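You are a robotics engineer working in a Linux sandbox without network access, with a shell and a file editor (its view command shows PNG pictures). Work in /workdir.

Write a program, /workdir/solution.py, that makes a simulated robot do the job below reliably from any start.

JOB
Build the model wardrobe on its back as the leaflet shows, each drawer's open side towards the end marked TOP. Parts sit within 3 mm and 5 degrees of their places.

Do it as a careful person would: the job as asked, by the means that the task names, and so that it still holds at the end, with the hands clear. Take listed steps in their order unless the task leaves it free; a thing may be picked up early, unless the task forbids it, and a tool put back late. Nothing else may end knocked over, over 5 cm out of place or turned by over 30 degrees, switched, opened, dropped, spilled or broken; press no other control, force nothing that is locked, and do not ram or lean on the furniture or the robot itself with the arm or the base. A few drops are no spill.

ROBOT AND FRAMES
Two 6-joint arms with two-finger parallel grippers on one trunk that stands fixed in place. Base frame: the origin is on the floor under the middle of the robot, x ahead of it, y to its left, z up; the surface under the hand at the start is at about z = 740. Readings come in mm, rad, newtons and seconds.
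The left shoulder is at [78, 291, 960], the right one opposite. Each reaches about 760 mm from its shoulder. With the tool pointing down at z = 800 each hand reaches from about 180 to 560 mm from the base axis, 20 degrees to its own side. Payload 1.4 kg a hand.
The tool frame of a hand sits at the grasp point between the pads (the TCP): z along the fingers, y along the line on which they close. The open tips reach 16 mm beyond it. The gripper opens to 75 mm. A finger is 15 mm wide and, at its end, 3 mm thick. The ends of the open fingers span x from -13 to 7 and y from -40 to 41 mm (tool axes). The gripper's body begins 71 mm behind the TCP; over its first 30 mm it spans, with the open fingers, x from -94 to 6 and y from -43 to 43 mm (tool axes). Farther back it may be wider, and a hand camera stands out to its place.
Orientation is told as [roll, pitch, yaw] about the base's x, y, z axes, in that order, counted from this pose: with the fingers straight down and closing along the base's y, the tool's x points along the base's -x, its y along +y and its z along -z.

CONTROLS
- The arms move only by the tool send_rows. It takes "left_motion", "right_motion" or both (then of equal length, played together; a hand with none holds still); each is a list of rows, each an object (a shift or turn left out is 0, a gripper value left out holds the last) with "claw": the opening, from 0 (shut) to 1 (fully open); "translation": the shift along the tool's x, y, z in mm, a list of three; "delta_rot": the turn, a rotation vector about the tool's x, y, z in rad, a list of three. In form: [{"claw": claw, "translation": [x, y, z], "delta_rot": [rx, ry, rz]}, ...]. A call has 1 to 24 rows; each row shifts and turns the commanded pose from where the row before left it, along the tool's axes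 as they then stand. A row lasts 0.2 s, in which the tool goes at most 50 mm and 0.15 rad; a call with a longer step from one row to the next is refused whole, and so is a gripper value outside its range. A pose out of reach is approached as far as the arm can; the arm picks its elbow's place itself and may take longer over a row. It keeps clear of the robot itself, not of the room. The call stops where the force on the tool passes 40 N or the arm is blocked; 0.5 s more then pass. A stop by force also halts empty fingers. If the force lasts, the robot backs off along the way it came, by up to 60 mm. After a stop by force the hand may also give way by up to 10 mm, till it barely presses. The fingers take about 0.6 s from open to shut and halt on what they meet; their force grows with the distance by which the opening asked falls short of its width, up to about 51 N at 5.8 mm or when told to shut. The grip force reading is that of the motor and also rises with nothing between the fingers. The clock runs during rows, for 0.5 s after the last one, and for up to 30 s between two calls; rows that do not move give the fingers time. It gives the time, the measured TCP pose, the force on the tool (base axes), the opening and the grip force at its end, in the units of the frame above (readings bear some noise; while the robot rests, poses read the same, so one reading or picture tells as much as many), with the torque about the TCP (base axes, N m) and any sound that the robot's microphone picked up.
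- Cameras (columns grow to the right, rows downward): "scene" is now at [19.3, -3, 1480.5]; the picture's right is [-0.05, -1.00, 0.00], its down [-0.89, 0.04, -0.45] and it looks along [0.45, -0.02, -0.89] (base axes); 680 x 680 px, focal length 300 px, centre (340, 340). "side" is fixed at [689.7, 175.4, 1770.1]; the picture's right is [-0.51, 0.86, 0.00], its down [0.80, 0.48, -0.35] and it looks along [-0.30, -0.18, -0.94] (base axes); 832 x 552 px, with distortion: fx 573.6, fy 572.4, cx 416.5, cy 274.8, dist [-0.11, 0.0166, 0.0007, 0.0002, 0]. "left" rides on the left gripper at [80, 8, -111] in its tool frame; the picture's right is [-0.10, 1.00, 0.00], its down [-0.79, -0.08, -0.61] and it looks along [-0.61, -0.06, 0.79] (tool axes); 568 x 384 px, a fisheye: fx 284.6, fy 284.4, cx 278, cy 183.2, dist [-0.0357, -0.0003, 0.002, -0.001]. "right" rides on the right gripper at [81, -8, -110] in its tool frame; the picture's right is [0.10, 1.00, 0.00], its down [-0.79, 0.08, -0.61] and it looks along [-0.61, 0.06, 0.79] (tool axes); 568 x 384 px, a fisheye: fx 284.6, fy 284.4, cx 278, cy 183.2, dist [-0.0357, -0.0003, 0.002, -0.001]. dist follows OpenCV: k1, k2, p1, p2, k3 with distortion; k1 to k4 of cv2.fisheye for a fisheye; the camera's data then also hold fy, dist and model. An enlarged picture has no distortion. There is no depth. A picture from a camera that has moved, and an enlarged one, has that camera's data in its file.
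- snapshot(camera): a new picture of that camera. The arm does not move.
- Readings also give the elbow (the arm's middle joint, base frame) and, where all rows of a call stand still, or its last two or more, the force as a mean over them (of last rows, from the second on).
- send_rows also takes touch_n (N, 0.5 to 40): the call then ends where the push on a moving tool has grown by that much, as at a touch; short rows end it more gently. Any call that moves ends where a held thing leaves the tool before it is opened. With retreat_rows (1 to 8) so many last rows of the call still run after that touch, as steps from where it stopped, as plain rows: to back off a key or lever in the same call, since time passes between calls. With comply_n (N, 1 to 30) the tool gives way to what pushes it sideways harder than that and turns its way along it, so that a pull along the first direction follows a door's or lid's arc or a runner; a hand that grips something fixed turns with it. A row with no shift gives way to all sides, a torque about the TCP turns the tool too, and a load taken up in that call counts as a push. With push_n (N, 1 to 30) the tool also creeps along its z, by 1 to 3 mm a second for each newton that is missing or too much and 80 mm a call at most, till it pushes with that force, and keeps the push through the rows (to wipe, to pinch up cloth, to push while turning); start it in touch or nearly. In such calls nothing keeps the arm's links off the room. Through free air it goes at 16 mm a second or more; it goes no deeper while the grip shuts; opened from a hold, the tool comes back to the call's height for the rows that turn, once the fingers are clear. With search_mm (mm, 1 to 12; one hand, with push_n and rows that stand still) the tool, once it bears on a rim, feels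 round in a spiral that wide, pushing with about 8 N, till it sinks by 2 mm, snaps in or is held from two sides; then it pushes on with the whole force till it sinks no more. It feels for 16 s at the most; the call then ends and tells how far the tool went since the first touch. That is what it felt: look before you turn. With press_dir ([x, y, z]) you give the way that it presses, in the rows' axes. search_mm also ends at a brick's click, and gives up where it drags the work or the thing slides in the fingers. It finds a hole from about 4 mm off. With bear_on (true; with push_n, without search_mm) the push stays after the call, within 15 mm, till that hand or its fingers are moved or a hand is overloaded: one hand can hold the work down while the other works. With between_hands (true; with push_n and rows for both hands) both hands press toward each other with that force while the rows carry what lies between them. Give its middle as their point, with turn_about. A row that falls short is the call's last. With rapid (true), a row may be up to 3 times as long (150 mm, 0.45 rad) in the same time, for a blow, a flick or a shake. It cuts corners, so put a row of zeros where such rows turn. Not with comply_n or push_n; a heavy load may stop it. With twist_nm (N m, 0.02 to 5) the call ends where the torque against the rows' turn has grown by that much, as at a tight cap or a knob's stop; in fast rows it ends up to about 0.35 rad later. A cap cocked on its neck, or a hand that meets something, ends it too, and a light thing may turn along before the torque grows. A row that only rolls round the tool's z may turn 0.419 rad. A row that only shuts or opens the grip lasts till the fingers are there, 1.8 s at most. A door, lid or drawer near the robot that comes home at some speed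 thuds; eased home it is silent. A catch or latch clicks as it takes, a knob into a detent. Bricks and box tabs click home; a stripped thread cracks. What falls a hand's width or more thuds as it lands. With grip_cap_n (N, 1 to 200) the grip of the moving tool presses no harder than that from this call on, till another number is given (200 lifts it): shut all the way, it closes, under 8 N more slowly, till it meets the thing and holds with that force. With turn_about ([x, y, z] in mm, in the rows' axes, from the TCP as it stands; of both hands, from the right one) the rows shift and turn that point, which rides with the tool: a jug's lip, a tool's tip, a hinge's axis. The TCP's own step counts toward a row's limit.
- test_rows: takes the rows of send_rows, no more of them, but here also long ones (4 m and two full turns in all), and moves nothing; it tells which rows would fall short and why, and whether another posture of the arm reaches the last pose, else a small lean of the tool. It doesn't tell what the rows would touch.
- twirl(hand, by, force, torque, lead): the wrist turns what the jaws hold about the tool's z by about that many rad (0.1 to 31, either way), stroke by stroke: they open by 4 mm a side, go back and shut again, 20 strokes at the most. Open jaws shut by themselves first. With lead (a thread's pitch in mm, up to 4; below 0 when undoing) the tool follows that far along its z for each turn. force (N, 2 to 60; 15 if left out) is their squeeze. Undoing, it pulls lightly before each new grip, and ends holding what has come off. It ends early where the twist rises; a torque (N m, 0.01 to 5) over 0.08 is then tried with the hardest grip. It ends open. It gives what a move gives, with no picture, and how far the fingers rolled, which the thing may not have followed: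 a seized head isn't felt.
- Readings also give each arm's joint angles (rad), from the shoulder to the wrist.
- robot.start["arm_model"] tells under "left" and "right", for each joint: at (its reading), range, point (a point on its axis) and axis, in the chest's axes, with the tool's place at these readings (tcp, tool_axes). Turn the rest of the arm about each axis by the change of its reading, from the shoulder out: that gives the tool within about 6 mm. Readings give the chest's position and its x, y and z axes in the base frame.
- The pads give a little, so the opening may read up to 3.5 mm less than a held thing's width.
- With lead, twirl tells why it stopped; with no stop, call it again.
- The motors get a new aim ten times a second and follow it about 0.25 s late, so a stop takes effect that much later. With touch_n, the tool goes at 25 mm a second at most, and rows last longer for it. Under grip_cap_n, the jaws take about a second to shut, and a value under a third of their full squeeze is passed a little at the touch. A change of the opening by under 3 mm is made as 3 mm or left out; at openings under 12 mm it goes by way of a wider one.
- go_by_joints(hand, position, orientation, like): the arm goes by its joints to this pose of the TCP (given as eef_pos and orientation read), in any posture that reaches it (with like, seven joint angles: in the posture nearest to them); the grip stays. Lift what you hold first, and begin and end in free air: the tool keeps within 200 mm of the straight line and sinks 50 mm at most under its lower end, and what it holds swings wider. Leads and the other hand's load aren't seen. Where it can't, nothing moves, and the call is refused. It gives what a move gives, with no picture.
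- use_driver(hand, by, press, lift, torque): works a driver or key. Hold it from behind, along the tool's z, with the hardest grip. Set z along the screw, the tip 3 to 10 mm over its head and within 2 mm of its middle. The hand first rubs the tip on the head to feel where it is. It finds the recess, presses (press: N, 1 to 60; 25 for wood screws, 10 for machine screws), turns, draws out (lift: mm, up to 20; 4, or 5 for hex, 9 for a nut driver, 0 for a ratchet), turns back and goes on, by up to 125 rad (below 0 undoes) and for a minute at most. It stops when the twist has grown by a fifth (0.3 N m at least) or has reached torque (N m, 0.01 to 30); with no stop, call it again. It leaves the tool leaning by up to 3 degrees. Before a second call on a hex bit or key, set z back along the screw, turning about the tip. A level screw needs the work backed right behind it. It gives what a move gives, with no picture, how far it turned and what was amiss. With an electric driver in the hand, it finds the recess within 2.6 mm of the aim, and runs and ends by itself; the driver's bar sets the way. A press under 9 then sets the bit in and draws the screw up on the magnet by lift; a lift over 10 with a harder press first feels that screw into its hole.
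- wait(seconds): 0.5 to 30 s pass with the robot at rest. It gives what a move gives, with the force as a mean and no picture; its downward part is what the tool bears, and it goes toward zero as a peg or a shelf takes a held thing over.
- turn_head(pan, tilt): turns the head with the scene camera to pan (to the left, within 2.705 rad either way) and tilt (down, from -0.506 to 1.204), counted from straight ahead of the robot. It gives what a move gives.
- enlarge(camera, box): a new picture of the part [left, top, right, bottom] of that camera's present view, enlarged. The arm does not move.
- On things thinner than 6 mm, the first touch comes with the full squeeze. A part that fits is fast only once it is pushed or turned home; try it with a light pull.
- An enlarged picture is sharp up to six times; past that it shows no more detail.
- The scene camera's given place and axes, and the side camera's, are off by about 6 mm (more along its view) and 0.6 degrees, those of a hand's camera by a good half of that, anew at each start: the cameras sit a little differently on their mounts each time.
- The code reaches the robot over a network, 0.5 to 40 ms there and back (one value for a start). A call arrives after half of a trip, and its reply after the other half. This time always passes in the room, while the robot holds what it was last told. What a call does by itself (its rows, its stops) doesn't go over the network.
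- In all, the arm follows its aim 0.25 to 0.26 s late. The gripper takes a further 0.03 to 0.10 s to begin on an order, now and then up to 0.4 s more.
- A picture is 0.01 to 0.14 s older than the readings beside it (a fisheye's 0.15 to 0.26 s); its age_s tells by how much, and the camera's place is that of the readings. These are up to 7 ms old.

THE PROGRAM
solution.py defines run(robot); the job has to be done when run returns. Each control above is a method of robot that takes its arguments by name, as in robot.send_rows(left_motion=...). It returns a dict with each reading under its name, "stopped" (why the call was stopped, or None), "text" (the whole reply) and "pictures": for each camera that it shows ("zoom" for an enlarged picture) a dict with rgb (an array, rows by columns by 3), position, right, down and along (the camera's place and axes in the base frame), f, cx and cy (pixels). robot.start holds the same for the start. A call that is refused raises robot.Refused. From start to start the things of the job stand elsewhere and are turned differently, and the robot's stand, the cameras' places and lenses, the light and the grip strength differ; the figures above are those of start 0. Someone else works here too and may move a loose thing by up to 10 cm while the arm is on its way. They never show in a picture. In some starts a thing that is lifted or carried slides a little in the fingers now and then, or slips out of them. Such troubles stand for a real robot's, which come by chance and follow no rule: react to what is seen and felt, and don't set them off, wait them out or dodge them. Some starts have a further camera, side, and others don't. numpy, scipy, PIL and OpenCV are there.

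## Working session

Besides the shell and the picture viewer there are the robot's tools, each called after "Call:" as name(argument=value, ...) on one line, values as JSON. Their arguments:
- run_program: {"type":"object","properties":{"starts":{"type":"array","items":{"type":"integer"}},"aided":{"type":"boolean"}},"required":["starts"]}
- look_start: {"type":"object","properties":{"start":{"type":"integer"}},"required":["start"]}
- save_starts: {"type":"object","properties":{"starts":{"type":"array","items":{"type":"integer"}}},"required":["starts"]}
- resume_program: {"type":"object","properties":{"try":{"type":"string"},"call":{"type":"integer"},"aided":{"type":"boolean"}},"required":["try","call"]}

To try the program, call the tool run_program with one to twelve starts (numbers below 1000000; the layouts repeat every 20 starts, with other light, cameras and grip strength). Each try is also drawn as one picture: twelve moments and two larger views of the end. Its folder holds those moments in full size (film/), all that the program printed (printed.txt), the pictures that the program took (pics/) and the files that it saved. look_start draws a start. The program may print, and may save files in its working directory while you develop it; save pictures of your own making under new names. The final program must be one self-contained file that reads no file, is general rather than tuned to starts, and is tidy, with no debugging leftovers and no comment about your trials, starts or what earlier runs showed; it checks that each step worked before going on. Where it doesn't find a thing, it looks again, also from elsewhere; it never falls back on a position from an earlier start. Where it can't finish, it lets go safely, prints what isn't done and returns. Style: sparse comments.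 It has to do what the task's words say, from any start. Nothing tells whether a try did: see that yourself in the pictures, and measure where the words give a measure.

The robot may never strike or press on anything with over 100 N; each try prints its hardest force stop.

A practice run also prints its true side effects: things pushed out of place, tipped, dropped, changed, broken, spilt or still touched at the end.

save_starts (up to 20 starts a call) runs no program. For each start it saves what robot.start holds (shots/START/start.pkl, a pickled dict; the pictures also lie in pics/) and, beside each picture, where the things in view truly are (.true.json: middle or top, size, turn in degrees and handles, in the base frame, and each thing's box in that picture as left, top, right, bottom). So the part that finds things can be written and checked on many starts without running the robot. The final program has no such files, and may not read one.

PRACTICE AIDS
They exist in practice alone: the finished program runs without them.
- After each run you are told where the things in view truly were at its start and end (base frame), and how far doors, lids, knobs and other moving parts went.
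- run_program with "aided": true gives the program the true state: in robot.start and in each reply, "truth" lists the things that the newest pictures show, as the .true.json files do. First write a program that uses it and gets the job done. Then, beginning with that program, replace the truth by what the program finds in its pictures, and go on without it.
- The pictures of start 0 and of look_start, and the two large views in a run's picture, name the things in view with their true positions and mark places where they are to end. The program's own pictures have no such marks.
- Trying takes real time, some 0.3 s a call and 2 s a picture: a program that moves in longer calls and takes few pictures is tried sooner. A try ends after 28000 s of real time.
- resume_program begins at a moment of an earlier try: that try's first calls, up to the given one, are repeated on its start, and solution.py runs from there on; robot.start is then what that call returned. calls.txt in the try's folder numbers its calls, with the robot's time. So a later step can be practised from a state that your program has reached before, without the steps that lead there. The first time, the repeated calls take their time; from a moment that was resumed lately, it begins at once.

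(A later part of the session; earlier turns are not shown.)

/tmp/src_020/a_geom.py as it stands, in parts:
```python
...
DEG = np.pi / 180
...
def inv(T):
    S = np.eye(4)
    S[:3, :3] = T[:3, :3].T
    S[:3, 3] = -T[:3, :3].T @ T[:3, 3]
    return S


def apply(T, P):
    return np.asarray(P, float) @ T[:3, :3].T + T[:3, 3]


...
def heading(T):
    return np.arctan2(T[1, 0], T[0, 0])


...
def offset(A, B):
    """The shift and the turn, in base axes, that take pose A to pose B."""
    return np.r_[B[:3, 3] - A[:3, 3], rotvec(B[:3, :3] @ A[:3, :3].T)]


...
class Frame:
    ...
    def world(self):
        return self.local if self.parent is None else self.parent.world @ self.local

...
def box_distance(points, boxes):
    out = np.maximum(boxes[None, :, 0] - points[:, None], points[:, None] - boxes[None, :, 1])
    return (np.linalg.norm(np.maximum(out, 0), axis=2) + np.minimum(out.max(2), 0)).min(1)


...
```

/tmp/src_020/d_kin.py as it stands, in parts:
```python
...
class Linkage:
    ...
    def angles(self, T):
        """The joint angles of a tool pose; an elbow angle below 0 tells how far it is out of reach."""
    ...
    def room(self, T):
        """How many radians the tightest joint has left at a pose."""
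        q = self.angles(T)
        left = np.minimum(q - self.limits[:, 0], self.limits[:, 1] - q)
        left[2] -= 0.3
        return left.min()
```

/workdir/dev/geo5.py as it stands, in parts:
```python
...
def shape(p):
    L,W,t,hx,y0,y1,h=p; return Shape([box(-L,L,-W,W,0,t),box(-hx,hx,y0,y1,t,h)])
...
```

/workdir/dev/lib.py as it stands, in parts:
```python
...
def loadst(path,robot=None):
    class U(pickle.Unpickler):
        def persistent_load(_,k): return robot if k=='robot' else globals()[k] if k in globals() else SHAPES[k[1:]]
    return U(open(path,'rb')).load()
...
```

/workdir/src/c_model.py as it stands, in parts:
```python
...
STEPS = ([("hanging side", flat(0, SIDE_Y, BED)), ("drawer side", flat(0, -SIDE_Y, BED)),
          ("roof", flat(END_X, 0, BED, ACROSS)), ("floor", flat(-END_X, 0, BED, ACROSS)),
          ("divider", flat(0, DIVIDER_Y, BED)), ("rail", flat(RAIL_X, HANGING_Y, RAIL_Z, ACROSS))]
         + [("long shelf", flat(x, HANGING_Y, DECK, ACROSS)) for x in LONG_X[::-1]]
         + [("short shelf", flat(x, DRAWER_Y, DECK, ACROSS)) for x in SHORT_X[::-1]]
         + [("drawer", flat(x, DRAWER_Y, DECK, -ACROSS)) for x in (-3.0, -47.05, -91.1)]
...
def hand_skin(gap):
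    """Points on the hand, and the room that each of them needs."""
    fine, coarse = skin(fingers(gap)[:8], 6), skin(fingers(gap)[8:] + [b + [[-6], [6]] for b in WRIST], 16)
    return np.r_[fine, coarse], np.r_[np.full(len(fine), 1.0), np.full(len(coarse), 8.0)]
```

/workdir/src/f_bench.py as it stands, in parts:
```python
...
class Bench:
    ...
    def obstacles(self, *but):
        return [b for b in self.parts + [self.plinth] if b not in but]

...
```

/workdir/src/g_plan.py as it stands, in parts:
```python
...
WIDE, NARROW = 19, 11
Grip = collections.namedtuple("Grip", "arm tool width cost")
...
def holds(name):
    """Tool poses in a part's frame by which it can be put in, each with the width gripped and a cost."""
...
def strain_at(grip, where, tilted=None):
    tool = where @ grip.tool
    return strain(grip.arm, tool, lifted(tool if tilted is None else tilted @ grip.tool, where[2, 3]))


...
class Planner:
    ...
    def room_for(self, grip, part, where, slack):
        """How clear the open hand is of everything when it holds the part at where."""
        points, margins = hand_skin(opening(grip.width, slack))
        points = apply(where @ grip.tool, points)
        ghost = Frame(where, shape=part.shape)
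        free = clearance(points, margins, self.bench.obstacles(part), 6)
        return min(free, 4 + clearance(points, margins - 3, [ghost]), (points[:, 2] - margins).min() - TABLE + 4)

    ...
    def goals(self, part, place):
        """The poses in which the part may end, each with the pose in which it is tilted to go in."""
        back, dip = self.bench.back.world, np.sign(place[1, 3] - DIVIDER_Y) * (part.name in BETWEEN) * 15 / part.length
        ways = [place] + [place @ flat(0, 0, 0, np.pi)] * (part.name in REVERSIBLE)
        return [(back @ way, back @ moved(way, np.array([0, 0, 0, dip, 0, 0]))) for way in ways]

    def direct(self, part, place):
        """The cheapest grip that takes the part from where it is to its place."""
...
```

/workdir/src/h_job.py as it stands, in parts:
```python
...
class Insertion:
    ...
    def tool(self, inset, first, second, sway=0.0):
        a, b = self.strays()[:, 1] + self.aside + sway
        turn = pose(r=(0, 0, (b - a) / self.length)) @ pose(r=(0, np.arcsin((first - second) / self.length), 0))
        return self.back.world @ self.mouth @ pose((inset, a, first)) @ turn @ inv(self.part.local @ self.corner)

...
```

```bash
cd /workdir; awk '$1>=384 && $1<=470' runs/020_start3/log.txt | grep -v "improve" | cut -c1-210
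```

```text
 384  476  74    obs top 0.94/996 own 0.93/951 held 0.93/169 dh [ 0.6 -1.1 -0.  -0.1  0.  -0.1] [-0.1  0.   0.  -0.   0.   0.1] motor [-0.8 -1.7 -4.  -0.1  0.5 -0.2]
 384  476  74 hover [ 5.46  3.63 16.65  4.85  2.84 33.29]
 387  480  75    obs top 0.94/994 own 0.90/881 held 0.79/137 dh [ 0.4 -0.4 -0.1 -0.1 -0.1 -0. ] [ 0.  -0.1 -0.2 -0.1  0.  -0.1] motor [ 0.8 -0.7  1.5 -0.1  0.1 -0.1]
 387  480  75 line up [ 7  6 21] [ 5.82  2.42  7.1   5.45  0.9  22.41] [ 0.12 -0.43 -0.03 -0.57] [ 1.   0.6 -1.3]
 394  486  75    obs top 0.91/976 own 0.90/900 held 0.84/159 dh [ 0.1  0.6 -0.4  0.1 -0.  -0.1] [ 0.   0.1  0.1 -0.  -0.   0. ] motor [ 0.  -0.1 -1.  -0.1 -0.  -0. ]
 394  486  75 line up [ 6 -6  9] [ 5.74 -0.61 -7.08  5.46 -1.29  7.53] [-0.05 -0.45 -0.24 -0.11] [ 0.2 -0.2 -1.8]
 402  492  76    obs top 0.93/962 own 0.91/869 held 0.91/178 dh [ 0.4  0.7  0.7  0.2 -0.1  0.1] [-1.1 -0.1  0.4 -0.   0.5  0.1] motor [-0.7 -0.3 -1.3 -0.1 -0.1  0.1]
 402  492  76 line up [ 6 -6  9] [ 7.13 -0.7  -6.7   6.75  0.21  9.53] [ 0.09 -0.68 -0.12 -0.08] [-0.3 -0.5 -1.2]
 411  499  76    obs top 0.92/977 own 0.89/872 held 0.80/144 dh [-1.2  0.1 -0.1 -0.2  0.1  0.2] [ 1.1 -0.  -0.4 -0.1 -0.6 -0.2] motor [-0.8 -0.6  1.  -0.   0.5  0. ]
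 411  499  76 line up [ 6 -6  9] [ 7.54  0.48 -5.59  7.14  0.64  9.86] [-0.01 -0.62 -0.14 -0.2 ] [-0.4 -0.2 -2. ]
 414  503  77    obs top 0.89/950 own 0.90/899 held 0.79/145 dh [-0.2  0.6 -0.1 -0.1 -0.1  0. ] [ 0.  0.  0.  0. -0.  0.] motor [-3.3  1.3 -0.8 -0.1  0.1  0.2]
 414  503  77 work in [-1. -6.  9.] [0. 0.] [ 2.57 -2.36 -6.91  1.95 -1.36  8.13] [-0.36 -0.51 -0.25 -0.33] [-1.2 -0.5 -0.9]
 417  507  77    obs top 0.90/971 own 0.90/911 held 0.88/172 dh [-0.3  0.2  0.1  0.1  0.1  0.1] [-0.  -0.  -0.1 -0.   0.  -0. ] motor [-3.3  1.3 -0.8 -0.1  0.1  0.2]
 417  507  77 work in [-1. -6.  9.] [1.8 0. ] [ 2.59 -0.99 -7.1   1.94 -0.36  9.38] [-0.38 -0.54 -0.33 -0.14] [-1.1 -1.3 -0.6]
 420  512  77    obs top 0.90/962 own 0.90/917 held 0.81/150 dh [-0.3  0.1 -0.5  0.1  0.2 -0. ] [-0. -0.  0. -0.  0.  0.] motor [-3.3  1.3 -0.8 -0.1  0.1  0.2]
 420  512  77 work in [-1. -6.  9.] [2.7 0. ] [ 2.6  -0.07 -6.88  1.89 -1.34  9.92] [-0.38 -0.62 -0.31 -0.26] [-0.3  0.2 -2. ]
 423  518  78    obs top 0.93/1025 own 0.87/874 held 0.77/144 dh [ 0.6 -0.8  1.  -0.   0.  -0.2] [-0.1 -0.   0.2  0.  -0.  -0. ] motor [-3.3  1.3 -0.8 -0.1  0.1  0.2]
 423  518  78 work in [-1. -6.  9.] [-3.6  0. ] [ 3.05 -1.24 -6.89  1.77  0.93 11.77] [-0.24  0.    0.26 -0.56] [-1.2 -0.6 -0.5]
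 430  524  79    obs top 0.93/981 own 0.89/810 held 0.79/135 dh [ 1.  -1.1 -0.6 -0.1 -0.1 -0.1] [ 0. -0. -0. -0.  0. -0.] motor [-0.8 -0.6  0.9  0.   0.3  0.1]
 430  524  79 line up [ 6 -6  9] [ 5.94  2.28 -5.94  5.45  1.1   9.65] [-0.06 -0.42 -0.11  0.  ] [ 0.5 -0.6 -0.2]
 439  531  79    obs top 0.91/978 own 0.89/925 held 0.80/150 dh [-0.3  0.6 -0.1  0.  -0.1  0.1] [ 0.   0.  -0.1 -0.   0.   0. ] motor [-0.7 -0.2  0.3 -0.1  0.2 -0. ]
 439  531  79 line up [ 6 -6  9] [ 7.11 -0.46 -6.07  6.66  0.07  9.28] [-0.15 -0.59 -0.22 -0.36] [-0.2  0.3 -1.3]
 442  535  80    obs top 0.90/955 own 0.91/929 held 0.78/142 dh [-0.9  1.1  0.2  0.  -0.   0.2] [-0.  -0.   0.1  0.   0.  -0. ] motor [-2.5  2.2 -1.5 -0.2  0.2  0.1]
 442  535  80 work in [-1. -6.  9.] [0. 0.] [ 2.72 -3.69 -7.5   1.86 -2.6   8.1 ] [-0.49 -0.58 -0.17 -0.53] [-1.9 -0.1 -1.6]
 445  541  80    obs top 0.91/985 own 0.94/946 held 0.94/179 dh [-0.4  0.8 -0.2 -0.   0.1  0.1] [-0.2  0.   0.2  0.1  0.1  0.1] motor [-2.5  2.2 -1.5 -0.2  0.2  0.1]
 445  541  80 work in [-1. -6.  9.] [1.8 0. ] [ 2.89 -2.75 -6.8   1.96 -1.87 10.42] [-0.42 -0.54 -0.15 -0.57] [ 0.6  1.2 -1.6]
 448  545  81    obs top 0.91/978 own 0.89/905 held 0.79/145 dh [-0.2 -0.4 -0.5  0.1  0.  -0. ] [ 0.2 -0.  -0.2 -0.1 -0.1 -0.1] motor [-2.5  2.2 -1.5 -0.2  0.2  0.1]
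 448  545  81 work in [-1. -6.  9.] [2.7 0. ] [ 2.62 -0.53 -6.66  1.7  -0.95  9.22] [-0.49 -0.53 -0.13 -0.73] [ 0.8  1.3 -1. ]
 451  549  81    obs top 0.91/990 own 0.90/894 held 0.80/146 dh [ 0.1 -0.   0.2 -0.  -0.1  0. ] [-0.1 -0.   0.1 -0.   0.   0. ] motor [-2.5  2.2 -1.5 -0.2  0.2  0.1]
 451  549  81 work in [-1. -6.  9.] [3.6 0. ] [ 2.71 -0.08 -6.9   1.8  -0.9   9.24] [-0.56  0.   -0.24 -0.52] [-0.8  0.  -1. ]
 461  557  82    obs top 0.93/983 own 0.89/827 held 0.77/133 dh [ 0.8 -0.8  0.1 -0.2  0.  -0.2] [-0.1 -0.1  0.  -0.   0.1 -0. ] motor [ 2.1  0.  -1.2  0.2 -0.1 -0. ]
 461  557  82 line up [ 6 -6  9] [ 3.47  1.88 -7.12  2.91  0.64  8.02] [-0.02 -0.44  0.02 -0.61] [-0.4  0.1 -1.4]
 470  563  82    obs top 0.92/977 own 0.91/885 held 0.86/154 dh [ 0.9 -1.1 -0.  -0.  -0.  -0.2] [-0.1  0.1  0.1  0.1  0.   0.1] motor [ 2.2  0.4 -1.2  0.1 -0.1 -0.2]
 470  563  82 line up [ 6 -6  9] [ 2.96 -0.4  -7.05  2.54  0.05  7.64] [-0.13  1.22 -0.18 -0.64] [-0.2 -0.5 -1.6]
```

```bash
cd /workdir; awk '$1>=1120 && $1<=1215' runs/020_start29/log.txt | grep -v "improve" | cut -c1-210
```

```text
1120 1416 159    obs top 0.91/1110 own 0.92/1128 held 0.97/58 dh [ 0.3  0.1 -0.4 -0.  -0.   0. ] [ 0.  -0.1 -0.2 -0.1  0.1 -0.2] motor [-0.5  0.1 -1.6  0.  -0.1  0.1]
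1120 1416 160 hover [ 4.16  5.66 17.47  2.25  4.85 30.15]
1124 1423 160    obs top 0.91/1074 own 0.91/1068 held 0.92/48 dh [-0.1  0.   0.6  0.  -0.1 -0.1] [ 0.1  0.  -0.   0.  -0.1 -0. ] motor [ 0.4  0.5  0.4  0.1 -0.6  0.4]
1124 1423 160 line up [ 7  6 21] [ 7.1  -0.93  7.48  4.88 -0.57 21.49] [-0.93 -0.49  0.07  0.48] [ 0.  -0.7 -0.2]
1127 1429 161    obs top 0.91/1044 own 0.92/993 held 0.94/49 dh [-1.5  1.5 -0.   0.  -0.1  0.3] [-0.1  0.   0.   0.   0.   0. ] motor [-0.8 -0.1  0.6  0.1  0.1  0.1]
1127 1429 161 line up [ 6 -6  9] [ 9.38 -1.63 -5.43  6.98 -0.85  9.67] [-0.89 -0.44  0.09  0.39] [ 0.2 -0.1  0.2]
1136 1438 161    obs top 0.92/1048 own 0.93/1012 held 0.96/53 dh [-0.4  0.  -0.5 -0.   0.1  0.1] [ 0.  0. -0.  0. -0.  0.] motor [-1.6  0.2  1.3 -0.   0.1 -0.1]
1136 1438 161 line up [ 6 -6  9] [ 9.08  0.12 -5.31  6.64 -0.01 10.03] [-0.88 -0.41  0.09  0.43] [-0.2  0.1 -0.3]
1145 1448 162    obs top 0.91/1053 own 0.92/1012 held 0.96/54 dh [ 0.   0.1  0.4 -0.1 -0.1 -0. ] [ 0.  0.  0.  0. -0. -0.] motor [-1.5  0.6  1.1  0.1  0.3 -0.5]
1145 1448 162 line up [ 6 -6  9] [ 8.57 -0.17 -4.64  6.15 -1.02 10.63] [-0.85 -0.43  0.13  0.52] [ 0.3 -0.8 -0.4]
1148 1454 162    obs top 0.92/1108 own 0.92/1018 held 0.98/52 dh [-0.3  0.2  0.2  0.   0.1 -0.1] [-0.1 -0.   0.  -0.   0.1  0. ] motor [-2.6 -1.  -0.5 -0.2  0.3 -0.2]
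1148 1454 162 work in [-1. -6.  9.] [0. 0.] [ 3.39  1.44 -6.47  0.64  1.1   9.06] [-1.16 -0.45  0.09  0.44] [-2.  -1.3  0.4]
1151 1461 163    obs top 0.93/1113 own 0.92/1006 held 0.90/47 dh [ 0.1 -0.1  0.   0.1 -0.  -0. ] [ 0.  -0.  -0.  -0.1 -0.   0.1] motor [-2.6 -1.  -0.5 -0.2  0.3 -0.2]
1151 1461 163 work in [-1. -6.  9.] [-1.8  0. ] [ 3.44  1.25 -6.7   0.64  2.38  9.06] [-1.16 -0.48  0.08  0.41] [-1.4 -1.4  0.5]
1154 1468 163    obs top 0.91/1104 own 0.91/1000 held 0.90/46 dh [ 0.7 -1.  -0.  -0.   0.1 -0.2] [-0.   0.   0.1  0.   0.   0. ] motor [-2.6 -1.  -0.5 -0.2  0.3 -0.2]
1154 1468 164 work in [-1. -6.  9.] [-2.7  0. ] [ 3.51  1.21 -6.67  0.62  3.23  9.37] [-1.16 -0.49  0.09  0.41] [-1.  -0.6  0.1]
1157 1475 164    obs top 0.93/1118 own 0.92/999 held 0.98/43 dh [ 0.4 -0.4 -0.  -0.   0.1 -0.1] [ 0. -0.  0.  0. -0. -0.] motor [-2.6 -1.  -0.5 -0.2  0.3 -0.2]
1157 1475 164 work in [-1. -6.  9.] [-3.6  0. ] [ 3.61  1.06 -6.7   0.61  3.76  9.41] [-1.22 -0.52  0.09  0.4 ] [-1.9 -2.2  0.2]
1162 1483 164    obs top 0.93/1089 own 0.93/1017 held 0.96/47 dh [ 1.2  0.  -0.7 -0.  -0.1  0. ] [ 0.1 -0.  -0.1  0.  -0.  -0.1] motor [ 0.4 -0.5  0.4  0.2 -0.2  0.3]
1162 1483 164 line up [ 6 -6  9] [ 5.19 -0.07 -6.09  2.59  0.28  8.47] [-1.19 -0.47  0.09  0.42] [-0.5 -0.7 -0.7]
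1165 1487 165    obs top 0.93/1096 own 0.91/989 held 0.98/45 dh [-2.2  1.5  0.5  0.1 -0.1  0.3] [-0.   0.   0.1 -0.  -0.   0.1] motor [-2.   0.3 -0.5  0.2 -0.2  0.1]
1165 1487 165 work in [-1. -6.  9.] [0. 0.] [ 4.31 -1.76 -5.73  1.73 -1.03  8.87] [-1.19 -0.48  0.06  0.39] [-1.6 -0.9 -0.1]
1168 1494 166    obs top 0.93/1138 own 0.92/1009 held 0.98/53 dh [ 0.1 -0.1  0.1  0.1 -0.   0.1] [-0.1 -0.  -0.   0.1  0.  -0. ] motor [-2.   0.3 -0.5  0.2 -0.2  0.1]
1168 1494 166 work in [-1. -6.  9.] [1.8 0. ] [ 2.17  0.7  -6.24 -0.48 -0.55  9.27] [-1.12 -0.48  0.05  0.4 ] [-1.  -0.7  0.1]
1172 1503 166    obs top 0.92/1107 own 0.91/1004 held 0.88/45 dh [ 1.5 -1.4  0.  -0.2  0.1 -0.4] [-0.   0.   0.  -0.1  0.   0.1] motor [-2.   0.3 -0.5  0.2 -0.2  0.1]
1172 1503 166 work in [-1. -6.  9.] [-2.7  0. ] [ 0.62  0.2  -6.22 -2.14  1.67  9.37] [-1.15 -0.53  0.06  0.4 ] [-0.3  0.  -0.1]
1175 1509 167    obs top 0.92/1051 own 0.92/1040 held 0.91/53 dh [-0.4 -0.3 -0.7  0.1  0.1  0.2] [ 0.  -0.  -0.   0.1  0.  -0.1] motor [-0.5  0.1  0.6 -0.2  0.2  0.2]
1175 1509 167 line up [-2. -6.  5.] [ 0.31  0.18 -6.33 -1.76  0.67  5.14] [-1.19 -0.41  0.06  0.43] [ 1.9  1.3 -0.2]
1184 1523 168    obs top 0.92/1014 own 0.91/1078 held 0.95/53 dh [ 0.5 -0.1 -0.1 -0.1 -0.2 -0. ] [ 0.1 -0.  -0.  -0.1 -0.1  0. ] motor [-5.3  0.7 -0.8 -0.5 -0.   0.6]
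1184 1523 168 line up [-2. -6.  5.] [ 2.85  0.19 -6.68  1.56  0.85  3.84] [-0.5  -0.5   0.11  0.38] [0.5 0.  0. ]
1188 1528 168    obs top 0.92/1020 own 0.90/1070 held 0.95/56 dh [-0.1  0.1 -0.1 -0.   0.1  0. ] [-0.   0.  -0.1  0.   0.  -0. ] motor [-5.2  1.  -0.6 -0.4 -0.2  0.6]
1188 1528 168 line up [-2. -6.  5.] [ 3.7  -0.52 -6.74  2.34  0.1   4.13] [-0.5  -0.52  0.13  0.41] [ 0.1  1.1 -0.4]
1191 1535 169    obs top 0.92/956 own 0.92/1089 held 0.91/52 dh [-0.7  0.3  0.1  0.2  0.2  0. ] [ 0.   0.   0.2  0.  -0.1  0.1] motor [-2.3  0.2  0.4  0.1  0.3  0. ]
1191 1535 169 work in [-2. -8. -5.] [0. 0.] [ 2.67 -0.52 -7.65 -0.04 -0.43 -4.  ] [-1.17 -0.52  1.46  0.49] [ 0.1  1.2 -0.7]
1194 1542 170    obs top 0.93/913 own 0.91/1010 held 0.91/53 dh [-0.3  0.4  0.6  0.1 -0.   0. ] [-0.   0.   0.1 -0.   0.   0.1] motor [-2.4  0.3  0.9  0.   0.4  0.2]
1194 1542 170 down -30.7 [  2.87  -0.86 -29.43  -1.06  -0.22 -28.82] [-1.22 -0.41  2.68  0.48] [ 1.2 -0.9  0.6]
1197 1551 171    obs top 0.90/885 own 0.88/850 held 0.98/49 dh [-1.7  1.1 -0.4 -0.1 -0.2  0.3] [ 0.2  0.  -0.1  0.  -0.   0. ] motor [-1.2 -0.6  6.1  0.3  0.3  0.1]
1197 1551 171 down -60.9 [  2.77  -0.74 -55.51  -9.19  -0.04 -55.26] [-1.27 -0.59 10.67  0.18] [-0.5 -0.7  2.4]
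1200 1557 172    obs top 0.91/928 own 0.89/912 held 0.98/50 dh [-0.4  0.1  0.4  0.   0.1  0.1] [-0.1  0.   0.2  0.  -0.   0. ] motor [-1.2 -0.6  6.1  0.3  0.3  0.1]
1200 1557 172 bottom [0. 0.] [  2.95  -0.87 -55.37  -9.34  -0.15 -55.02] [-1.35 -0.34 10.93  0.37] [-1.8 -0.9  1.1]
1203 1564 173    obs top 0.91/937 own 0.87/881 held 0.98/50 dh [ 0.3  0.2  0.1  0.1 -0.1 -0. ] [ 0.1  0.  -0.  -0.  -0.   0. ] motor [-1.2 -0.6  6.1  0.3  0.3  0.1]
1203 1564 173 bottom [1.5 1.5] [  2.82  -1.04 -56.42 -10.08  -0.23 -56.2 ] [-1.35 -0.25 11.53  0.38] [-1.6  0.4  2.7]
1206 1572 174    obs top 0.90/934 own 0.87/877 held 1.00/51 dh [-0.2  0.1  0.  -0.   0.  -0. ] [-0.1  0.   0.1  0.  -0.   0. ] motor [-1.2 -0.6  6.1  0.3  0.3  0.1]
1206 1572 174 bottom [3. 3.] [  2.89  -1.06 -56.61 -10.3   -0.2  -56.39] [-1.34 -0.26 11.84  0.33] [-1.5  0.1  2.8]
1209 1579 176    obs top 0.91/951 own 0.85/845 held 1.00/50 dh [-0.1 -0.2  0.1  0.1  0.   0.1] [ 0.   0.  -0.2  0.   0.1 -0. ] motor [-1.2 -0.6  6.1  0.3  0.3  0.1]
1209 1579 176 bottom [4.5 4.5] [  2.85  -1.17 -57.54 -10.8   -0.27 -57.33] [-1.38 -0.09 12.26  0.39] [-1.3  1.1  5.2]
1213 1588 177    obs top 0.90/926 own 0.85/849  dh [ 1.8 -1.1 -0.8 -0.2 -0.  -0.4]  motor [-1.2 -0.6  6.1  0.3  0.3  0.1]
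1213 1588 177 settle short shelf [ 0.93 71.  ] [0.9  0.94 0.32 0.41 0.05 0.88]
```

```bash
cd /workdir; awk '$1>=520 && $1<=905' runs/020_start29/log.txt | grep -v "improve\|  obs" | cut -c1-190
```

```text
 526  619  84 line up [-2. -6.  5.] [ 0.34 -0.29 -7.31 -1.32 -0.29  3.55] [-0.77 -0.42  0.42 -0.4 ] [0.1 0.  0.2]
 529  623  84 work in [-2. -8. -5.] [0. 0.] [ 0.02 -0.59 -7.7  -1.25 -0.94 -2.9 ] [-0.75 -0.44  0.43 -0.41] [-1.5  2.   0.5]
 532  627  85 down -15.95 [ -0.12  -0.14 -15.56  -1.28  -0.44 -14.59] [-0.72 -0.44  0.44 -0.34] [-1.   1.8  0. ]
 535  631  85 down -31.4 [ -0.01   0.22 -30.29  -1.31  -0.02 -29.57] [-0.78 -0.39  0.51 -0.36] [0.6 0.8 0. ]
 539  635  85 settle rail [ 0.87 45.  ] [-0.66 -0.28 -0.22  0.03  0.02 -0.07]
 543  640  86 built 0.98/188 1.00/68 0.95/111 0.98/192 0.99/192 0.96/48
 544  641  86 CHECKPOINT [6 0]
 544  641  87 PLAN long shelf left 4.24 [-27.55   0.    45.57] [ 0.17  0.   -0.98] [0. 1. 0.]
 548  646  87 pick long shelf 31.04 [  0.99 155.  ] [ -2.77   0.94 -62.92   1.23   0.46   0.36]
 551  649  88 pick long shelf 0 [  0.98 127.  ] [  0.01   0.55 -31.2    0.5   -0.04   0.28]
 554  652  88 pick long shelf 0 [  0.96 109.  ] [-0.48  1.03 -0.02  0.34 -0.1   0.12]
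 556  653  88 gripped 5.1
 560  659  89 lifted [  0.98 116.  ] [ 0.48 -0.04  0.23 -0.07 -0.18  0.02]
 563  665  90 hover [ 2.22  1.54 35.34  0.91  1.78 50.51]
 567  670  90 line up [ 7  6 21] [ 5.74 -0.07  7.35  4.53 -0.17 22.15] [-0.01 -0.41  0.33 -0.46] [-0.7  0.7 -0.5]
 570  673  90 line up [ 6 -6  9] [ 5.8   0.03 -5.71  4.52 -0.21  8.74] [-0.06 -0.34  0.38 -0.48] [ 0.2 -0.4  0.9]
 573  677  91 work in [-1. -6.  9.] [0. 0.] [ 1.48  0.56 -2.46 -0.39  0.54 12.33] [-0.64 -0.39  0.36 -0.52] [ 1.6 -1.3  0.7]
 581  685  91 line up [-2. -6.  5.] [-0.99 -0.14 -6.16 -2.62 -0.67  5.49] [-0.66 -0.38  0.43 -0.34] [ 0.2  0.  -0.8]
 585  689  91 line up [-2. -6.  5.] [-1.28 -0.15 -4.72 -2.85 -0.61  6.73] [-0.66 -0.38  0.39 -0.44] [ 0.4 -2.  -0.5]
 588  694  92 work in [-2. -8. -5.] [0. 0.] [-1.52  0.26 -9.37 -2.56  0.44 -5.89] [-0.65 -0.36  0.33 -0.53] [-1.3  2.1 -1.1]
 591  698  92 down -30.7 [ -1.44   0.4  -29.64  -2.26   0.83 -29.33] [-0.42 -0.2   0.39 -0.57] [-0.4  0.   0. ]
 594  703  92 down -60.9 [ -1.5    0.04 -55.56  -1.76   0.48 -55.62] [ 0.06 -0.15  0.33 -0.26] [1.1 0.5 4.5]
 597  706  93 bottom [-0. -0.] [ -1.28  -0.05 -55.68  -1.51   0.52 -55.66] [ 0.01 -0.14  0.24 -0.35] [ 0.5 -0.5  3.4]
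 600  710  93 bottom [ 1.5 -1.5] [ -0.96   0.53 -55.86  -1.79   0.23 -55.66] [-0.15  0.35  0.68 -0.3 ] [ 0.7 -0.1  5.2]
 603  715  93 bottom [-3. -3.] [ -0.75   0.1  -56.09  -1.28   0.37 -55.72] [-0.11  0.4   0.42 -0.46] [-1.1  1.3  2.8]
 606  718  93 bottom [-4.5 -4.5] [ -0.64  -0.16 -56.31  -1.38   0.36 -55.76] [-0.07  0.35  0.67 -0.37] [-1.5  4.3  1.8]
 606  718  93 TROUBLE the long shelf sticks
 606  718  93 CHECKPOINT [6 1]
 614  733  94 built 1.00/181 1.00/61 1.00/117 0.99/192 1.00/183 0.94/47
 615  734  94 CHECKPOINT [6 0]
 624  747  97 set down 4 [ 1.86  0.29  3.99 -0.25 -0.1  -0.69]
 627  749  97 set down -1.5 [-0.05 -0.58 -2.46 -0.15 -0.13 -0.07]
 630  752  97 CHECKPOINT [6 0]
 630  752  97 PLAN long shelf left 4.01 [-27.55   0.    45.57] [ 0.17  0.   -0.98] [0. 1. 0.]
 634  755  98 pick long shelf 31.03 [  0.98 217.  ] [ -3.52   1.1  -58.18   0.24   0.62   0.27]
 638  758  98 pick long shelf 0 [  0.99 168.  ] [  1.46   2.24 -30.39   0.27  -0.84   0.16]
 642  761  98 pick long shelf 0 [  0.97 154.  ] [-0.95  0.56 -0.24  0.35  0.06  0.16]
 644  763  98 gripped 5.1
 648  767  99 lifted [  0.98 165.  ] [ 1.12 -0.06  1.13 -0.02 -0.52  0.24]
 652  774 100 hover [ 1.58  2.75 31.83  0.37  2.03 45.22]
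 657  780 100 line up [ 7  6 21] [ 7.34  0.29  7.71  6.01  0.99 22.14] [-0.2   0.37  0.29 -0.34] [0.6 0.  0.5]
 664  786 100 line up [ 6 -6  9] [ 7.77  1.01 -5.56  6.38  0.55  9.7 ] [-0.16  0.38  0.3  -0.37] [ 0.9 -0.3 -0.2]
 667  788 101 line up [ 6 -6  9] [ 7.3   0.26 -5.57  5.89 -0.42  9.76] [-0.17  0.39  0.29 -0.37] [ 0.1 -0.1  0. ]
 670  791 101 work in [-1. -6.  9.] [0. 0.] [ 0.28  0.19 -3.97 -1.3  -0.5  11.35] [-0.23  0.42  0.4  -0.45] [ 1.5 -1.1 -1.1]
 673  795 101 line up [-2. -6.  5.] [-1.07 -0.14 -4.94 -2.68 -1.26  7.53] [-0.63 -0.2   0.36 -0.48] [-2.   2.  -0.1]
 682  803 102 line up [-2. -6.  5.] [-0.76 -0.12 -7.39 -2.28 -0.48  4.21] [-0.59 -0.16  0.4  -0.38] [ 0.  -1.2 -1.1]
 685  808 102 work in [-2. -8. -5.] [0. 0.] [-1.5   0.22 -6.53 -2.24  0.14 -3.11] [-0.36 -0.38  0.34 -0.59] [-0.1  1.3 -0.8]
 688  812 102 down -30.7 [ -1.25   0.29 -28.88  -2.34   0.06 -28.01] [-0.71 -0.3   0.38 -0.54] [-0.7  0.3 -0.6]
 691  817 103 down -60.9 [ -1.57  -0.03 -56.98  -1.81   0.04 -56.27] [-0.01 -0.24  0.23 -0.39] [ 0.  -0.6  3. ]
 694  821 103 bottom [ 0. -0.] [ -1.43   0.05 -56.81  -1.78  -0.09 -56.25] [-0.02 -0.23  0.33 -0.29] [-0.6 -0.5  2. ]
 697  825 103 bottom [-1.5  1.5] [ -1.25  -0.24 -56.87  -1.63   0.16 -56.25] [-0.02 -0.33  0.36 -0.31] [-1.2  2.4  3.5]
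 700  831 104 bottom [ 3. -3.] [ -0.87   0.78 -56.72  -1.53  -0.57 -56.35] [-0.22  0.65  0.42 -0.2 ] [0.4 0.6 3.4]
 703  837 104 bottom [-4.5  4.5] [ -0.67  -0.49 -58.18  -0.64   1.34 -56.81] [ 0.07 -0.34  0.02 -0.1 ] [-0.2 -0.2  3.8]
 707  842 105 settle long shelf [ 0.98 59.  ] [ 0.   -0.04  0.04  0.37  0.01  0.58]
 711  847 105 built 0.99/176 1.00/64 1.00/144 1.00/76 0.98/190 0.99/193 0.96/48
 712  847 105 CHECKPOINT [7 0]
 712  848 105 PLAN long shelf left 0.6 [-2.55  0.   45.57] [ 0.17  0.   -0.98] [0. 1. 0.]
 716  852 106 pick long shelf 31.03 [  0.99 163.  ] [ -2.71   0.76 -66.36   1.12   0.74   0.29]
 720  856 106 pick long shelf 0 [  0.98 168.  ] [ -0.49   1.33 -30.97   0.86   0.01   0.  ]
 728  860 107 pick long shelf 0 [  0.93 142.  ] [ 0.69 -0.42  1.86 -0.12 -0.47  0.06]
 736  864 107 pick long shelf 0 [  0.95 145.  ] [ 0.9   0.08 -0.47  0.02 -0.4   0.13]
 738  866 107 gripped 5.1
 742  870 108 lifted [  0.99 137.  ] [-0.84 -0.04  0.8  -0.01 -0.56  0.04]
 745  875 108 hover [ 4.86  1.36 19.21  4.17  0.19 29.61]
 749  881 109 line up [ 7  6 21] [ 6.77  0.46  7.86  5.58  0.49 22.83] [-0.04 -0.42  0.26  0.12] [-1.  -0.1 -0.4]
 754  885 109 line up [ 6 -6  9] [ 5.96  0.1  -5.78  4.9  -0.17  8.48] [-0.04 -0.44  0.21  0.13] [-0.6  0.1  0.3]
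 757  889 109 work in [-1. -6.  9.] [0. 0.] [ 0.29  0.19 -5.34 -1.37  0.24  9.85] [-0.53 -0.36  0.2   0.15] [ 2.  -0.6 -0.7]
 767  900 110 line up [-2. -6.  5.] [ 0.36 -0.19 -7.17 -1.05 -0.88  4.65] [-0.69 -0.44  0.16  0.1 ] [ 0.5 -1.   0.3]
 772  905 110 line up [-2. -6.  5.] [ 0.47 -0.21 -4.4  -0.72 -0.68  7.52] [-0.47 -0.38  0.16  0.09] [ 0.7  0.  -0.4]
 776  909 111 line up [-2. -6.  5.] [ 0.19 -0.28 -5.63 -1.25 -0.38  5.65] [-0.71 -0.4   0.22  0.08] [-0.9  1.   0.3]
 779  914 111 work in [-2. -8. -5.] [0. 0.] [-0.06 -0.12 -8.13 -0.89 -0.07 -4.69] [-0.62 -0.4   0.17  0.07] [-1.2  0.6  1.1]
 782  919 111 down -30.7 [ -0.14  -0.03 -29.7   -1.03  -0.06 -29.17] [-0.67 -0.44  0.21 -0.1 ] [-0.6  0.  -0.7]
 785  923 112 down -60.9 [ -0.25  -0.   -58.64  -0.72  -0.02 -57.88] [-0.23 -0.49  0.24 -0.22] [ 0.9 -0.1 -0.2]
 788  927 112 bottom [0. 0.] [ -0.28   0.   -61.15  -1.14   0.11 -60.61] [-0.41 -0.44  0.45 -0.14] [-0.3  0.6 -0.3]
 792  931 113 settle long shelf [ 0.98 81.  ] [ 0.2  -0.31  0.11  0.11  0.    0.22]
 796  936 113 built 0.99/178 1.00/60 1.00/145 1.00/78 1.00/76 0.98/189 0.99/193 0.88/46
 797  937 113 CHECKPOINT [8 0]
 797  941 117 PLAN short shelf right 0.0 [-1.   0.  50.6] [ 0.  0. -1.] [0. 1. 0.]
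 801  947 118 pick short shelf 26.0 [  0.99 123.  ] [ -2.67   1.71 -60.11  -0.46   0.97  -0.26]
 804  949 118 pick short shelf 0 [  0.99 113.  ] [ -1.13  -0.17 -26.58  -0.43   0.32   0.  ]
 808  952 118 pick short shelf 0 [  1. 124.] [-0.34 -0.89  1.46 -0.38 -0.39 -0.  ]
 810  954 118 gripped 5.1
 814  959 119 lifted [  0.98 118.  ] [ 0.51 -0.12 -1.39 -0.06 -0.37  0.01]
 820  968 121 set down 4 [ 2.02  0.94  2.54  0.44 -0.17  0.21]
 823  970 121 set down -1.5 [ 0.98  0.25 -0.39  0.04 -0.03  0.18]
 826  973 121 CHECKPOINT [8 0]
 826  973 121 PLAN short shelf right 3.37 [ 7.45  0.   45.57] [ 0.17  0.   -0.98] [0. 1. 0.]
 830  977 122 pick short shelf 31.03 [  0.98 182.  ] [ -2.52   2.63 -61.45   0.69   0.49   0.06]
 833  979 122 pick short shelf 0 [  0.98 154.  ] [ -0.3    0.79 -30.75   0.14   0.    -0.4 ]
 837  982 122 pick short shelf 0 [  0.99 152.  ] [-0.82 -0.19  0.36 -0.29 -0.2  -0.29]
 839  983 122 gripped 5.1
 843  988 122 lifted [  0.99 141.  ] [ 0.5  -0.04 -0.25 -0.04 -0.09 -0.13]
 849  995 124 set down 4 [ 0.42 -0.04  3.8   0.09 -0.18  0.15]
 852  998 124 set down -1.5 [ 0.73 -0.11 -0.25  0.08 -0.22  0.06]
 855 1001 124 CHECKPOINT [8 0]
 855 1001 124 PLAN short shelf right 3.37 [ 7.45  0.   45.57] [ 0.17  0.   -0.98] [0. 1. 0.]
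 859 1004 125 pick short shelf 31.03 [  0.99 189.  ] [ -3.45   1.93 -60.95   0.28   0.57  -0.09]
 862 1006 125 pick short shelf 0 [  0.99 155.  ] [ -0.88  -0.01 -31.    -0.08   0.05  -0.2 ]
 865 1009 125 pick short shelf 0 [  0.97 147.  ] [-0.15 -0.23  0.34 -0.01 -0.25 -0.22]
 867 1010 125 gripped 5.1
 871 1015 125 lifted [  0.99 141.  ] [ 0.4  -0.1  -0.74 -0.21 -0.2  -0.17]
 877 1023 127 set down 4 [ 0.8  -0.03  2.98  0.33 -0.03  0.18]
 880 1025 127 set down -1.5 [ 0.77  0.04 -0.19  0.3  -0.09  0.13]
 883 1028 127 CHECKPOINT [8 0]
 883 1028 127 PLAN short shelf right 3.37 [ 7.45  0.   45.57] [ 0.17  0.   -0.98] [0. 1. 0.]
 887 1031 128 pick short shelf 31.03 [  1. 189.] [ -3.03   0.97 -62.05   0.24   0.82  -0.26]
 890 1034 128 pick short shelf 0 [  0.98 154.  ] [ -1.01   0.38 -30.25   0.1    0.22  -0.17]
 893 1036 128 pick short shelf 0 [  0.99 149.  ] [ 0.92 -0.22 -0.12 -0.22 -0.59 -0.14]
 895 1038 128 gripped 5.1
 899 1042 129 lifted [  0.99 139.  ] [-0.5  -0.05 -0.65 -0.1  -0.43 -0.18]
 902 1048 130 hover [ 3.69  5.63 25.22  2.71  5.67 37.35]
 905 1052 130 line up [ 7  6 21] [ 7.77  0.73  6.52  6.33  0.91 21.09] [-0.04  0.25  0.08  0.03] [0.1 0.1 0.6]
```

```bash
cd /workdir; cat > dev/stuck1.py <<'E'
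exec(open('/workdir/dev/lib.py').read())
for run,n in (('020_start29',603),('020_start29',700),('020_start29',788)):
    bench,arm,*_=loadst('runs/%s/st%04d.pkl'%(run,n))
    print(run,n,'tcp',arm.hand.local[:3,3],'z',arm.hand.local[:3,2],'x',arm.hand.local[:3,0],'q',arm.linkage.angles(arm.read),'room',arm.linkage.room(arm.read))
    print(' cmd-read',offset(arm.read,arm.command)*[1,1,1,57,57,57],' joints',(arm.linkage.angles(arm.command)-arm.linkage.angles(arm.read))*1e3)
    print(' back',bench.back.world[:3,3],heading(bench.back.world)/DEG)
    pts,m=hand_skin(round(arm.gap)); W=apply(arm.hand.local,pts)
    for b in bench.obstacles(arm.held):
        d=box_distance(apply(inv(b.world),W),b.shape.boxes); k=d.argmin()
        if d[k]<25: print('   ',b.name,round(d[k],1),pts[k])
E
OMP_NUM_THREADS=1 timeout 100 python3 dev/stuck1.py; grep -n "^ *59[1-9]\|^ *60[0-3]" runs/020_start29/calls.txt | cut -c1-250
```

```text
020_start29 603 tcp [ 363.77 -103.88  801.52] z [ 0.15 -0.02 -0.99] x [-0.98  0.12 -0.16] q [-0.91 -0.47  0.6  -0.28  0.1   0.73] room 0.29719070236411854
 cmd-read [ -1.26  -3.37 -14.49   0.26   0.65   0.02]  joints [ -3.84  43.81 -27.31  -5.38  -5.56   5.09]
 back [356.9  -26.35 739.98] -96.65014817186422
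    roof 15.3 [  7.  -21.5 -24. ]
    divider 23.8 [  7.  -17.5 -19. ]
    rail 21.0 [ 7. 10.  6.]
020_start29 700 tcp [ 364.3  -102.79  803.98] z [ 0.15 -0.02 -0.99] x [-0.98  0.13 -0.15] q [-0.91 -0.48  0.6  -0.27  0.1   0.72] room 0.2981850055674666
 cmd-read [ -1.32   1.99 -15.41   0.45   0.71  -1.71]  joints [  1.5   22.06  19.04 -30.06  -9.46 -30.55]
 back [356.94 -26.49 740.  ] -96.65741563705936
    roof 17.7 [  7.  -21.5 -24. ]
    divider 24.4 [  7.  -17.5 -19. ]
    rail 19.9 [ 7. 10.  6.]
020_start29 788 tcp [402.96  37.85 801.57] z [ 0.17 -0.02 -0.99] x [-0.98  0.11 -0.17] q [-0.64 -0.82  1.26 -0.62  0.08  0.48] room 0.8237855897189221
 cmd-read [ 0.81 -0.72 -5.23  0.53 -0.17  0.35]  joints [-3.69 15.49 -5.27 -6.3  10.92  7.96]
 back [356.92 -26.31 739.93] -96.56726183291465
    hanging side 23.4 [-56.   21.5 -24. ]
    floor 21.5 [  7.   21.5 -24. ]
591:591 670.8 s enlarge
592:592 673.6 s send_rows
593:593 673.6 s enlarge
594:594 673.6 s enlarge
595:595 675.2 s send_rows
596:596 675.3 s enlarge
597:597 675.3 s enlarge
598:598 677.3 s send_rows
599:599 677.3 s enlarge
600:600 677.4 s enlarge
601:601 680.1 s send_rows
602:602 680.2 s enlarge
603:603 680.2 s enlarge
```

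```bash
cd /workdir; cat > dev/plan1.py <<'E'
exec(open('/workdir/dev/lib.py').read())
job=loadst('runs/020_start29/ck0797.pkl'); b=job.bench; pl=job.planner
name,place=STEPS[8]
for p in [p for p in b.parts if p.name==name and p.place is None]:
    print('part',p.world[:3,3],'direct',pl.direct(p,place) and pl.direct(p,place).cost)
p=[p for p in b.parts if p.name==name and p.place is None][0]
for arm in b.arms:
  for hold in holds(name):
    g=Grip(arm,*hold)
    if g.cost>3: continue
    for j,goal in enumerate(pl.goals(p,place)):
        s=strain_at(g,*goal)
        if j==0: print(arm.side,g.tool[:3,3],g.tool[:3,0],'cost %.1f'%g.cost,'pick strain %.1f room %.1f'%(strain_at(g,p.world),pl.room_for(g,p,p.world,WIDE)),end=' | ')
        print('goal strain %.1f room %.1f'%(s,pl.room_for(g,p,goal[0],NARROW)),end=' ')
    print()
E
OMP_NUM_THREADS=1 timeout 100 python3 dev/plan1.py
```

```text
part [ 386.39 -268.62  748.01] direct None
part [ 386.48 -309.46  748.12] direct None
part [ 532.84 -268.79  748.  ] direct None
part [ 532.65 -308.8   748.  ] direct None
left [-4.02  0.   46.03] [-0.94  0.   -0.34] cost 2.0 pick strain inf room 6.0 | goal strain 0.0 room -20.8 goal strain inf room 6.0 
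left [-2.55  0.   45.57] [-0.98  0.   -0.17] cost 0.5 pick strain inf room 6.0 | goal strain 2.1 room -1.2 goal strain inf room 4.9 
left [-1.   0.  44.6] [-1.  0.  0.] cost 0.0 pick strain inf room 6.0 | goal strain inf room -2.8 goal strain inf room -2.3 
left [ 0.58  0.   45.14] [-0.98  0.    0.17] cost 0.5 pick strain inf room 3.6 | goal strain inf room -7.5 goal strain inf room -7.9 
left [ 2.14  0.   45.17] [-0.94  0.    0.34] cost 2.0 pick strain inf room -2.8 | goal strain inf room -8.7 goal strain inf room -7.4 
left [ 4.02 -0.   46.03] [ 0.94 -0.   -0.34] cost 2.0 pick strain inf room 6.0 | goal strain inf room 6.0 goal strain 0.0 room -20.8 
left [ 2.55 -0.   45.57] [ 0.98 -0.   -0.17] cost 0.5 pick strain inf room 6.0 | goal strain inf room 4.9 goal strain 2.1 room -1.2 
left [ 1.  -0.  44.6] [ 1. -0.  0.] cost 0.0 pick strain inf room 6.0 | goal strain inf room -2.3 goal strain inf room -2.8 
left [-0.58  0.   45.14] [ 0.98 -0.    0.17] cost 0.5 pick strain inf room 3.7 | goal strain inf room -7.9 goal strain inf room -7.5 
left [-2.14  0.   45.17] [ 0.94 -0.    0.34] cost 2.0 pick strain inf room 1.2 | goal strain inf room -7.4 goal strain inf room -8.7 
left [-14.02   0.    46.03] [-0.94  0.   -0.34] cost 2.6 pick strain inf room 6.0 | goal strain 0.0 room -25.7 goal strain inf room 2.6 
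left [-12.55   0.    45.57] [-0.98  0.   -0.17] cost 1.1 pick strain inf room 6.0 | goal strain 1.8 room -11.2 goal strain inf room 6.0 
left [-11.    0.   44.6] [-1.  0.  0.] cost 0.6 pick strain inf room 6.0 | goal strain inf room -0.7 goal strain inf room -1.1 
left [-9.42  0.   45.14] [-0.98  0.    0.17] cost 1.1 pick strain inf room 3.1 | goal strain inf room -5.3 goal strain inf room -5.7 
left [-7.86  0.   45.17] [-0.94  0.    0.34] cost 2.6 pick strain inf room -1.4 | goal strain inf room -8.6 goal strain inf room -7.5 
left [-5.98 -0.   46.03] [ 0.94 -0.   -0.34] cost 2.6 pick strain inf room 6.0 | goal strain inf room 4.9 goal strain 0.0 room -10.9 
left [-7.45 -0.   45.57] [ 0.98 -0.   -0.17] cost 1.1 pick strain inf room 6.0 | goal strain inf room 1.4 goal strain 2.4 room 0.9 
left [-9.  -0.  44.6] [ 1. -0.  0.] cost 0.6 pick strain inf room 6.0 | goal strain inf room -3.9 goal strain inf room -2.1 
left [-10.58   0.    45.14] [ 0.98 -0.    0.17] cost 1.1 pick strain inf room 5.4 | goal strain inf room -5.1 goal strain inf room -4.8 
left [-12.14   0.    45.17] [ 0.94 -0.    0.34] cost 2.6 pick strain inf room 1.6 | goal strain inf room -16.7 goal strain inf room -8.8 
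left [ 5.98  0.   46.03] [-0.94  0.   -0.34] cost 2.6 pick strain inf room 6.0 | goal strain 0.0 room -10.9 goal strain inf room 4.9 
left [ 7.45  0.   45.57] [-0.98  0.   -0.17] cost 1.1 pick strain inf room 6.0 | goal strain 2.4 room 0.9 goal strain inf room 1.4 
left [ 9.   0.  44.6] [-1.  0.  0.] cost 0.6 pick strain inf room 6.0 | goal strain inf room -2.1 goal strain inf room -3.9 
left [10.58  0.   45.14] [-0.98  0.    0.17] cost 1.1 pick strain inf room 5.4 | goal strain inf room -4.8 goal strain inf room -5.1 
left [12.14  0.   45.17] [-0.94  0.    0.34] cost 2.6 pick strain inf room -2.8 | goal strain inf room -8.8 goal strain inf room -16.7 
left [14.02 -0.   46.03] [ 0.94 -0.   -0.34] cost 2.6 pick strain inf room 6.0 | goal strain inf room 2.6 goal strain 0.0 room -25.7 
left [12.55 -0.   45.57] [ 0.98 -0.   -0.17] cost 1.1 pick strain inf room 6.0 | goal strain inf room 6.0 goal strain 1.8 room -11.2 
left [11.  -0.  44.6] [ 1. -0.  0.] cost 0.6 pick strain inf room 6.0 | goal strain inf room -1.1 goal strain inf room -0.7 
left [ 9.42  0.   45.14] [ 0.98 -0.    0.17] cost 1.1 pick strain inf room 3.1 | goal strain inf room -5.7 goal strain inf room -5.3 
left [ 7.86  0.   45.17] [ 0.94 -0.    0.34] cost 2.6 pick strain inf room -1.5 | goal strain inf room -7.5 goal strain inf room -8.6 
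right [-4.02  0.   46.03] [-0.94  0.   -0.34] cost 2.0 pick strain 0.0 room 6.0 | goal strain 0.0 room -20.8 goal strain inf room 6.0 
right [-2.55  0.   45.57] [-0.98  0.   -0.17] cost 0.5 pick strain 0.0 room 6.0 | goal strain 0.0 room -1.2 goal strain inf room 4.9 
right [-1.   0.  44.6] [-1.  0.  0.] cost 0.0 pick strain 0.0 room 6.0 | goal strain 0.0 room -2.8 goal strain inf room -2.3 
right [ 0.58  0.   45.14] [-0.98  0.    0.17] cost 0.5 pick strain 1.0 room 3.6 | goal strain 1.5 room -7.5 goal strain inf room -7.9 
right [ 2.14  0.   45.17] [-0.94  0.    0.34] cost 2.0 pick strain inf room -2.8 | goal strain inf room -8.7 goal strain inf room -7.4 
right [ 4.02 -0.   46.03] [ 0.94 -0.   -0.34] cost 2.0 pick strain inf room 6.0 | goal strain inf room 6.0 goal strain 0.0 room -20.8 
right [ 2.55 -0.   45.57] [ 0.98 -0.   -0.17] cost 0.5 pick strain inf room 6.0 | goal strain inf room 4.9 goal strain 0.0 room -1.2 
right [ 1.  -0.  44.6] [ 1. -0.  0.] cost 0.0 pick strain inf room 6.0 | goal strain inf room -2.3 goal strain 0.0 room -2.8 
right [-0.58  0.   45.14] [ 0.98 -0.    0.17] cost 0.5 pick strain inf room 3.7 | goal strain inf room -7.9 goal strain 1.5 room -7.5 
right [-2.14  0.   45.17] [ 0.94 -0.    0.34] cost 2.0 pick strain inf room 1.2 | goal strain inf room -7.4 goal strain inf room -8.7 
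right [-14.02   0.    46.03] [-0.94  0.   -0.34] cost 2.6 pick strain 0.0 room 6.0 | goal strain 0.0 room -25.7 goal strain inf room 2.6 
right [-12.55   0.    45.57] [-0.98  0.   -0.17] cost 1.1 pick strain 0.0 room 6.0 | goal strain 0.0 room -11.2 goal strain inf room 6.0 
right [-11.    0.   44.6] [-1.  0.  0.] cost 0.6 pick strain 0.0 room 6.0 | goal strain 0.0 room -0.7 goal strain inf room -1.1 
right [-9.42  0.   45.14] [-0.98  0.    0.17] cost 1.1 pick strain 0.7 room 3.1 | goal strain 1.4 room -5.3 goal strain inf room -5.7 
right [-7.86  0.   45.17] [-0.94  0.    0.34] cost 2.6 pick strain inf room -1.4 | goal strain inf room -8.6 goal strain inf room -7.5 
right [-5.98 -0.   46.03] [ 0.94 -0.   -0.34] cost 2.6 pick strain inf room 6.0 | goal strain inf room 4.9 goal strain 0.0 room -10.9 
right [-7.45 -0.   45.57] [ 0.98 -0.   -0.17] cost 1.1 pick strain inf room 6.0 | goal strain inf room 1.4 goal strain 0.0 room 0.9 
right [-9.  -0.  44.6] [ 1. -0.  0.] cost 0.6 pick strain inf room 6.0 | goal strain inf room -3.9 goal strain 0.0 room -2.1 
right [-10.58   0.    45.14] [ 0.98 -0.    0.17] cost 1.1 pick strain inf room 5.4 | goal strain inf room -5.1 goal strain 1.7 room -4.8 
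right [-12.14   0.    45.17] [ 0.94 -0.    0.34] cost 2.6 pick strain inf room 1.6 | goal strain inf room -16.7 goal strain inf room -8.8 
right [ 5.98  0.   46.03] [-0.94  0.   -0.34] cost 2.6 pick strain 0.0 room 6.0 | goal strain 0.0 room -10.9 goal strain inf room 4.9 
right [ 7.45  0.   45.57] [-0.98  0.   -0.17] cost 1.1 pick strain 0.0 room 6.0 | goal strain 0.0 room 0.9 goal strain inf room 1.4 
right [ 9.   0.  44.6] [-1.  0.  0.] cost 0.6 pick strain 0.0 room 6.0 | goal strain 0.0 room -2.1 goal strain inf room -3.9 
right [10.58  0.   45.14] [-0.98  0.    0.17] cost 1.1 pick strain 1.3 room 5.4 | goal strain 1.7 room -4.8 goal strain inf room -5.1 
right [12.14  0.   45.17] [-0.94  0.    0.34] cost 2.6 pick strain inf room -2.8 | goal strain inf room -8.8 goal strain inf room -16.7 
right [14.02 -0.   46.03] [ 0.94 -0.   -0.34] cost 2.6 pick strain inf room 6.0 | goal strain inf room 2.6 goal strain 0.0 room -25.7 
right [12.55 -0.   45.57] [ 0.98 -0.   -0.17] cost 1.1 pick strain inf room 6.0 | goal strain inf room 6.0 goal strain 0.0 room -11.2 
right [11.  -0.  44.6] [ 1. -0.  0.] cost 0.6 pick strain inf room 6.0 | goal strain inf room -1.1 goal strain 0.0 room -0.7 
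right [ 9.42  0.   45.14] [ 0.98 -0.    0.17] cost 1.1 pick strain inf room 3.1 | goal strain inf room -5.7 goal strain 1.4 room -5.3 
right [ 7.86  0.   45.17] [ 0.94 -0.    0.34] cost 2.6 pick strain inf room -1.5 | goal strain inf room -7.5 goal strain inf room -8.6 
```

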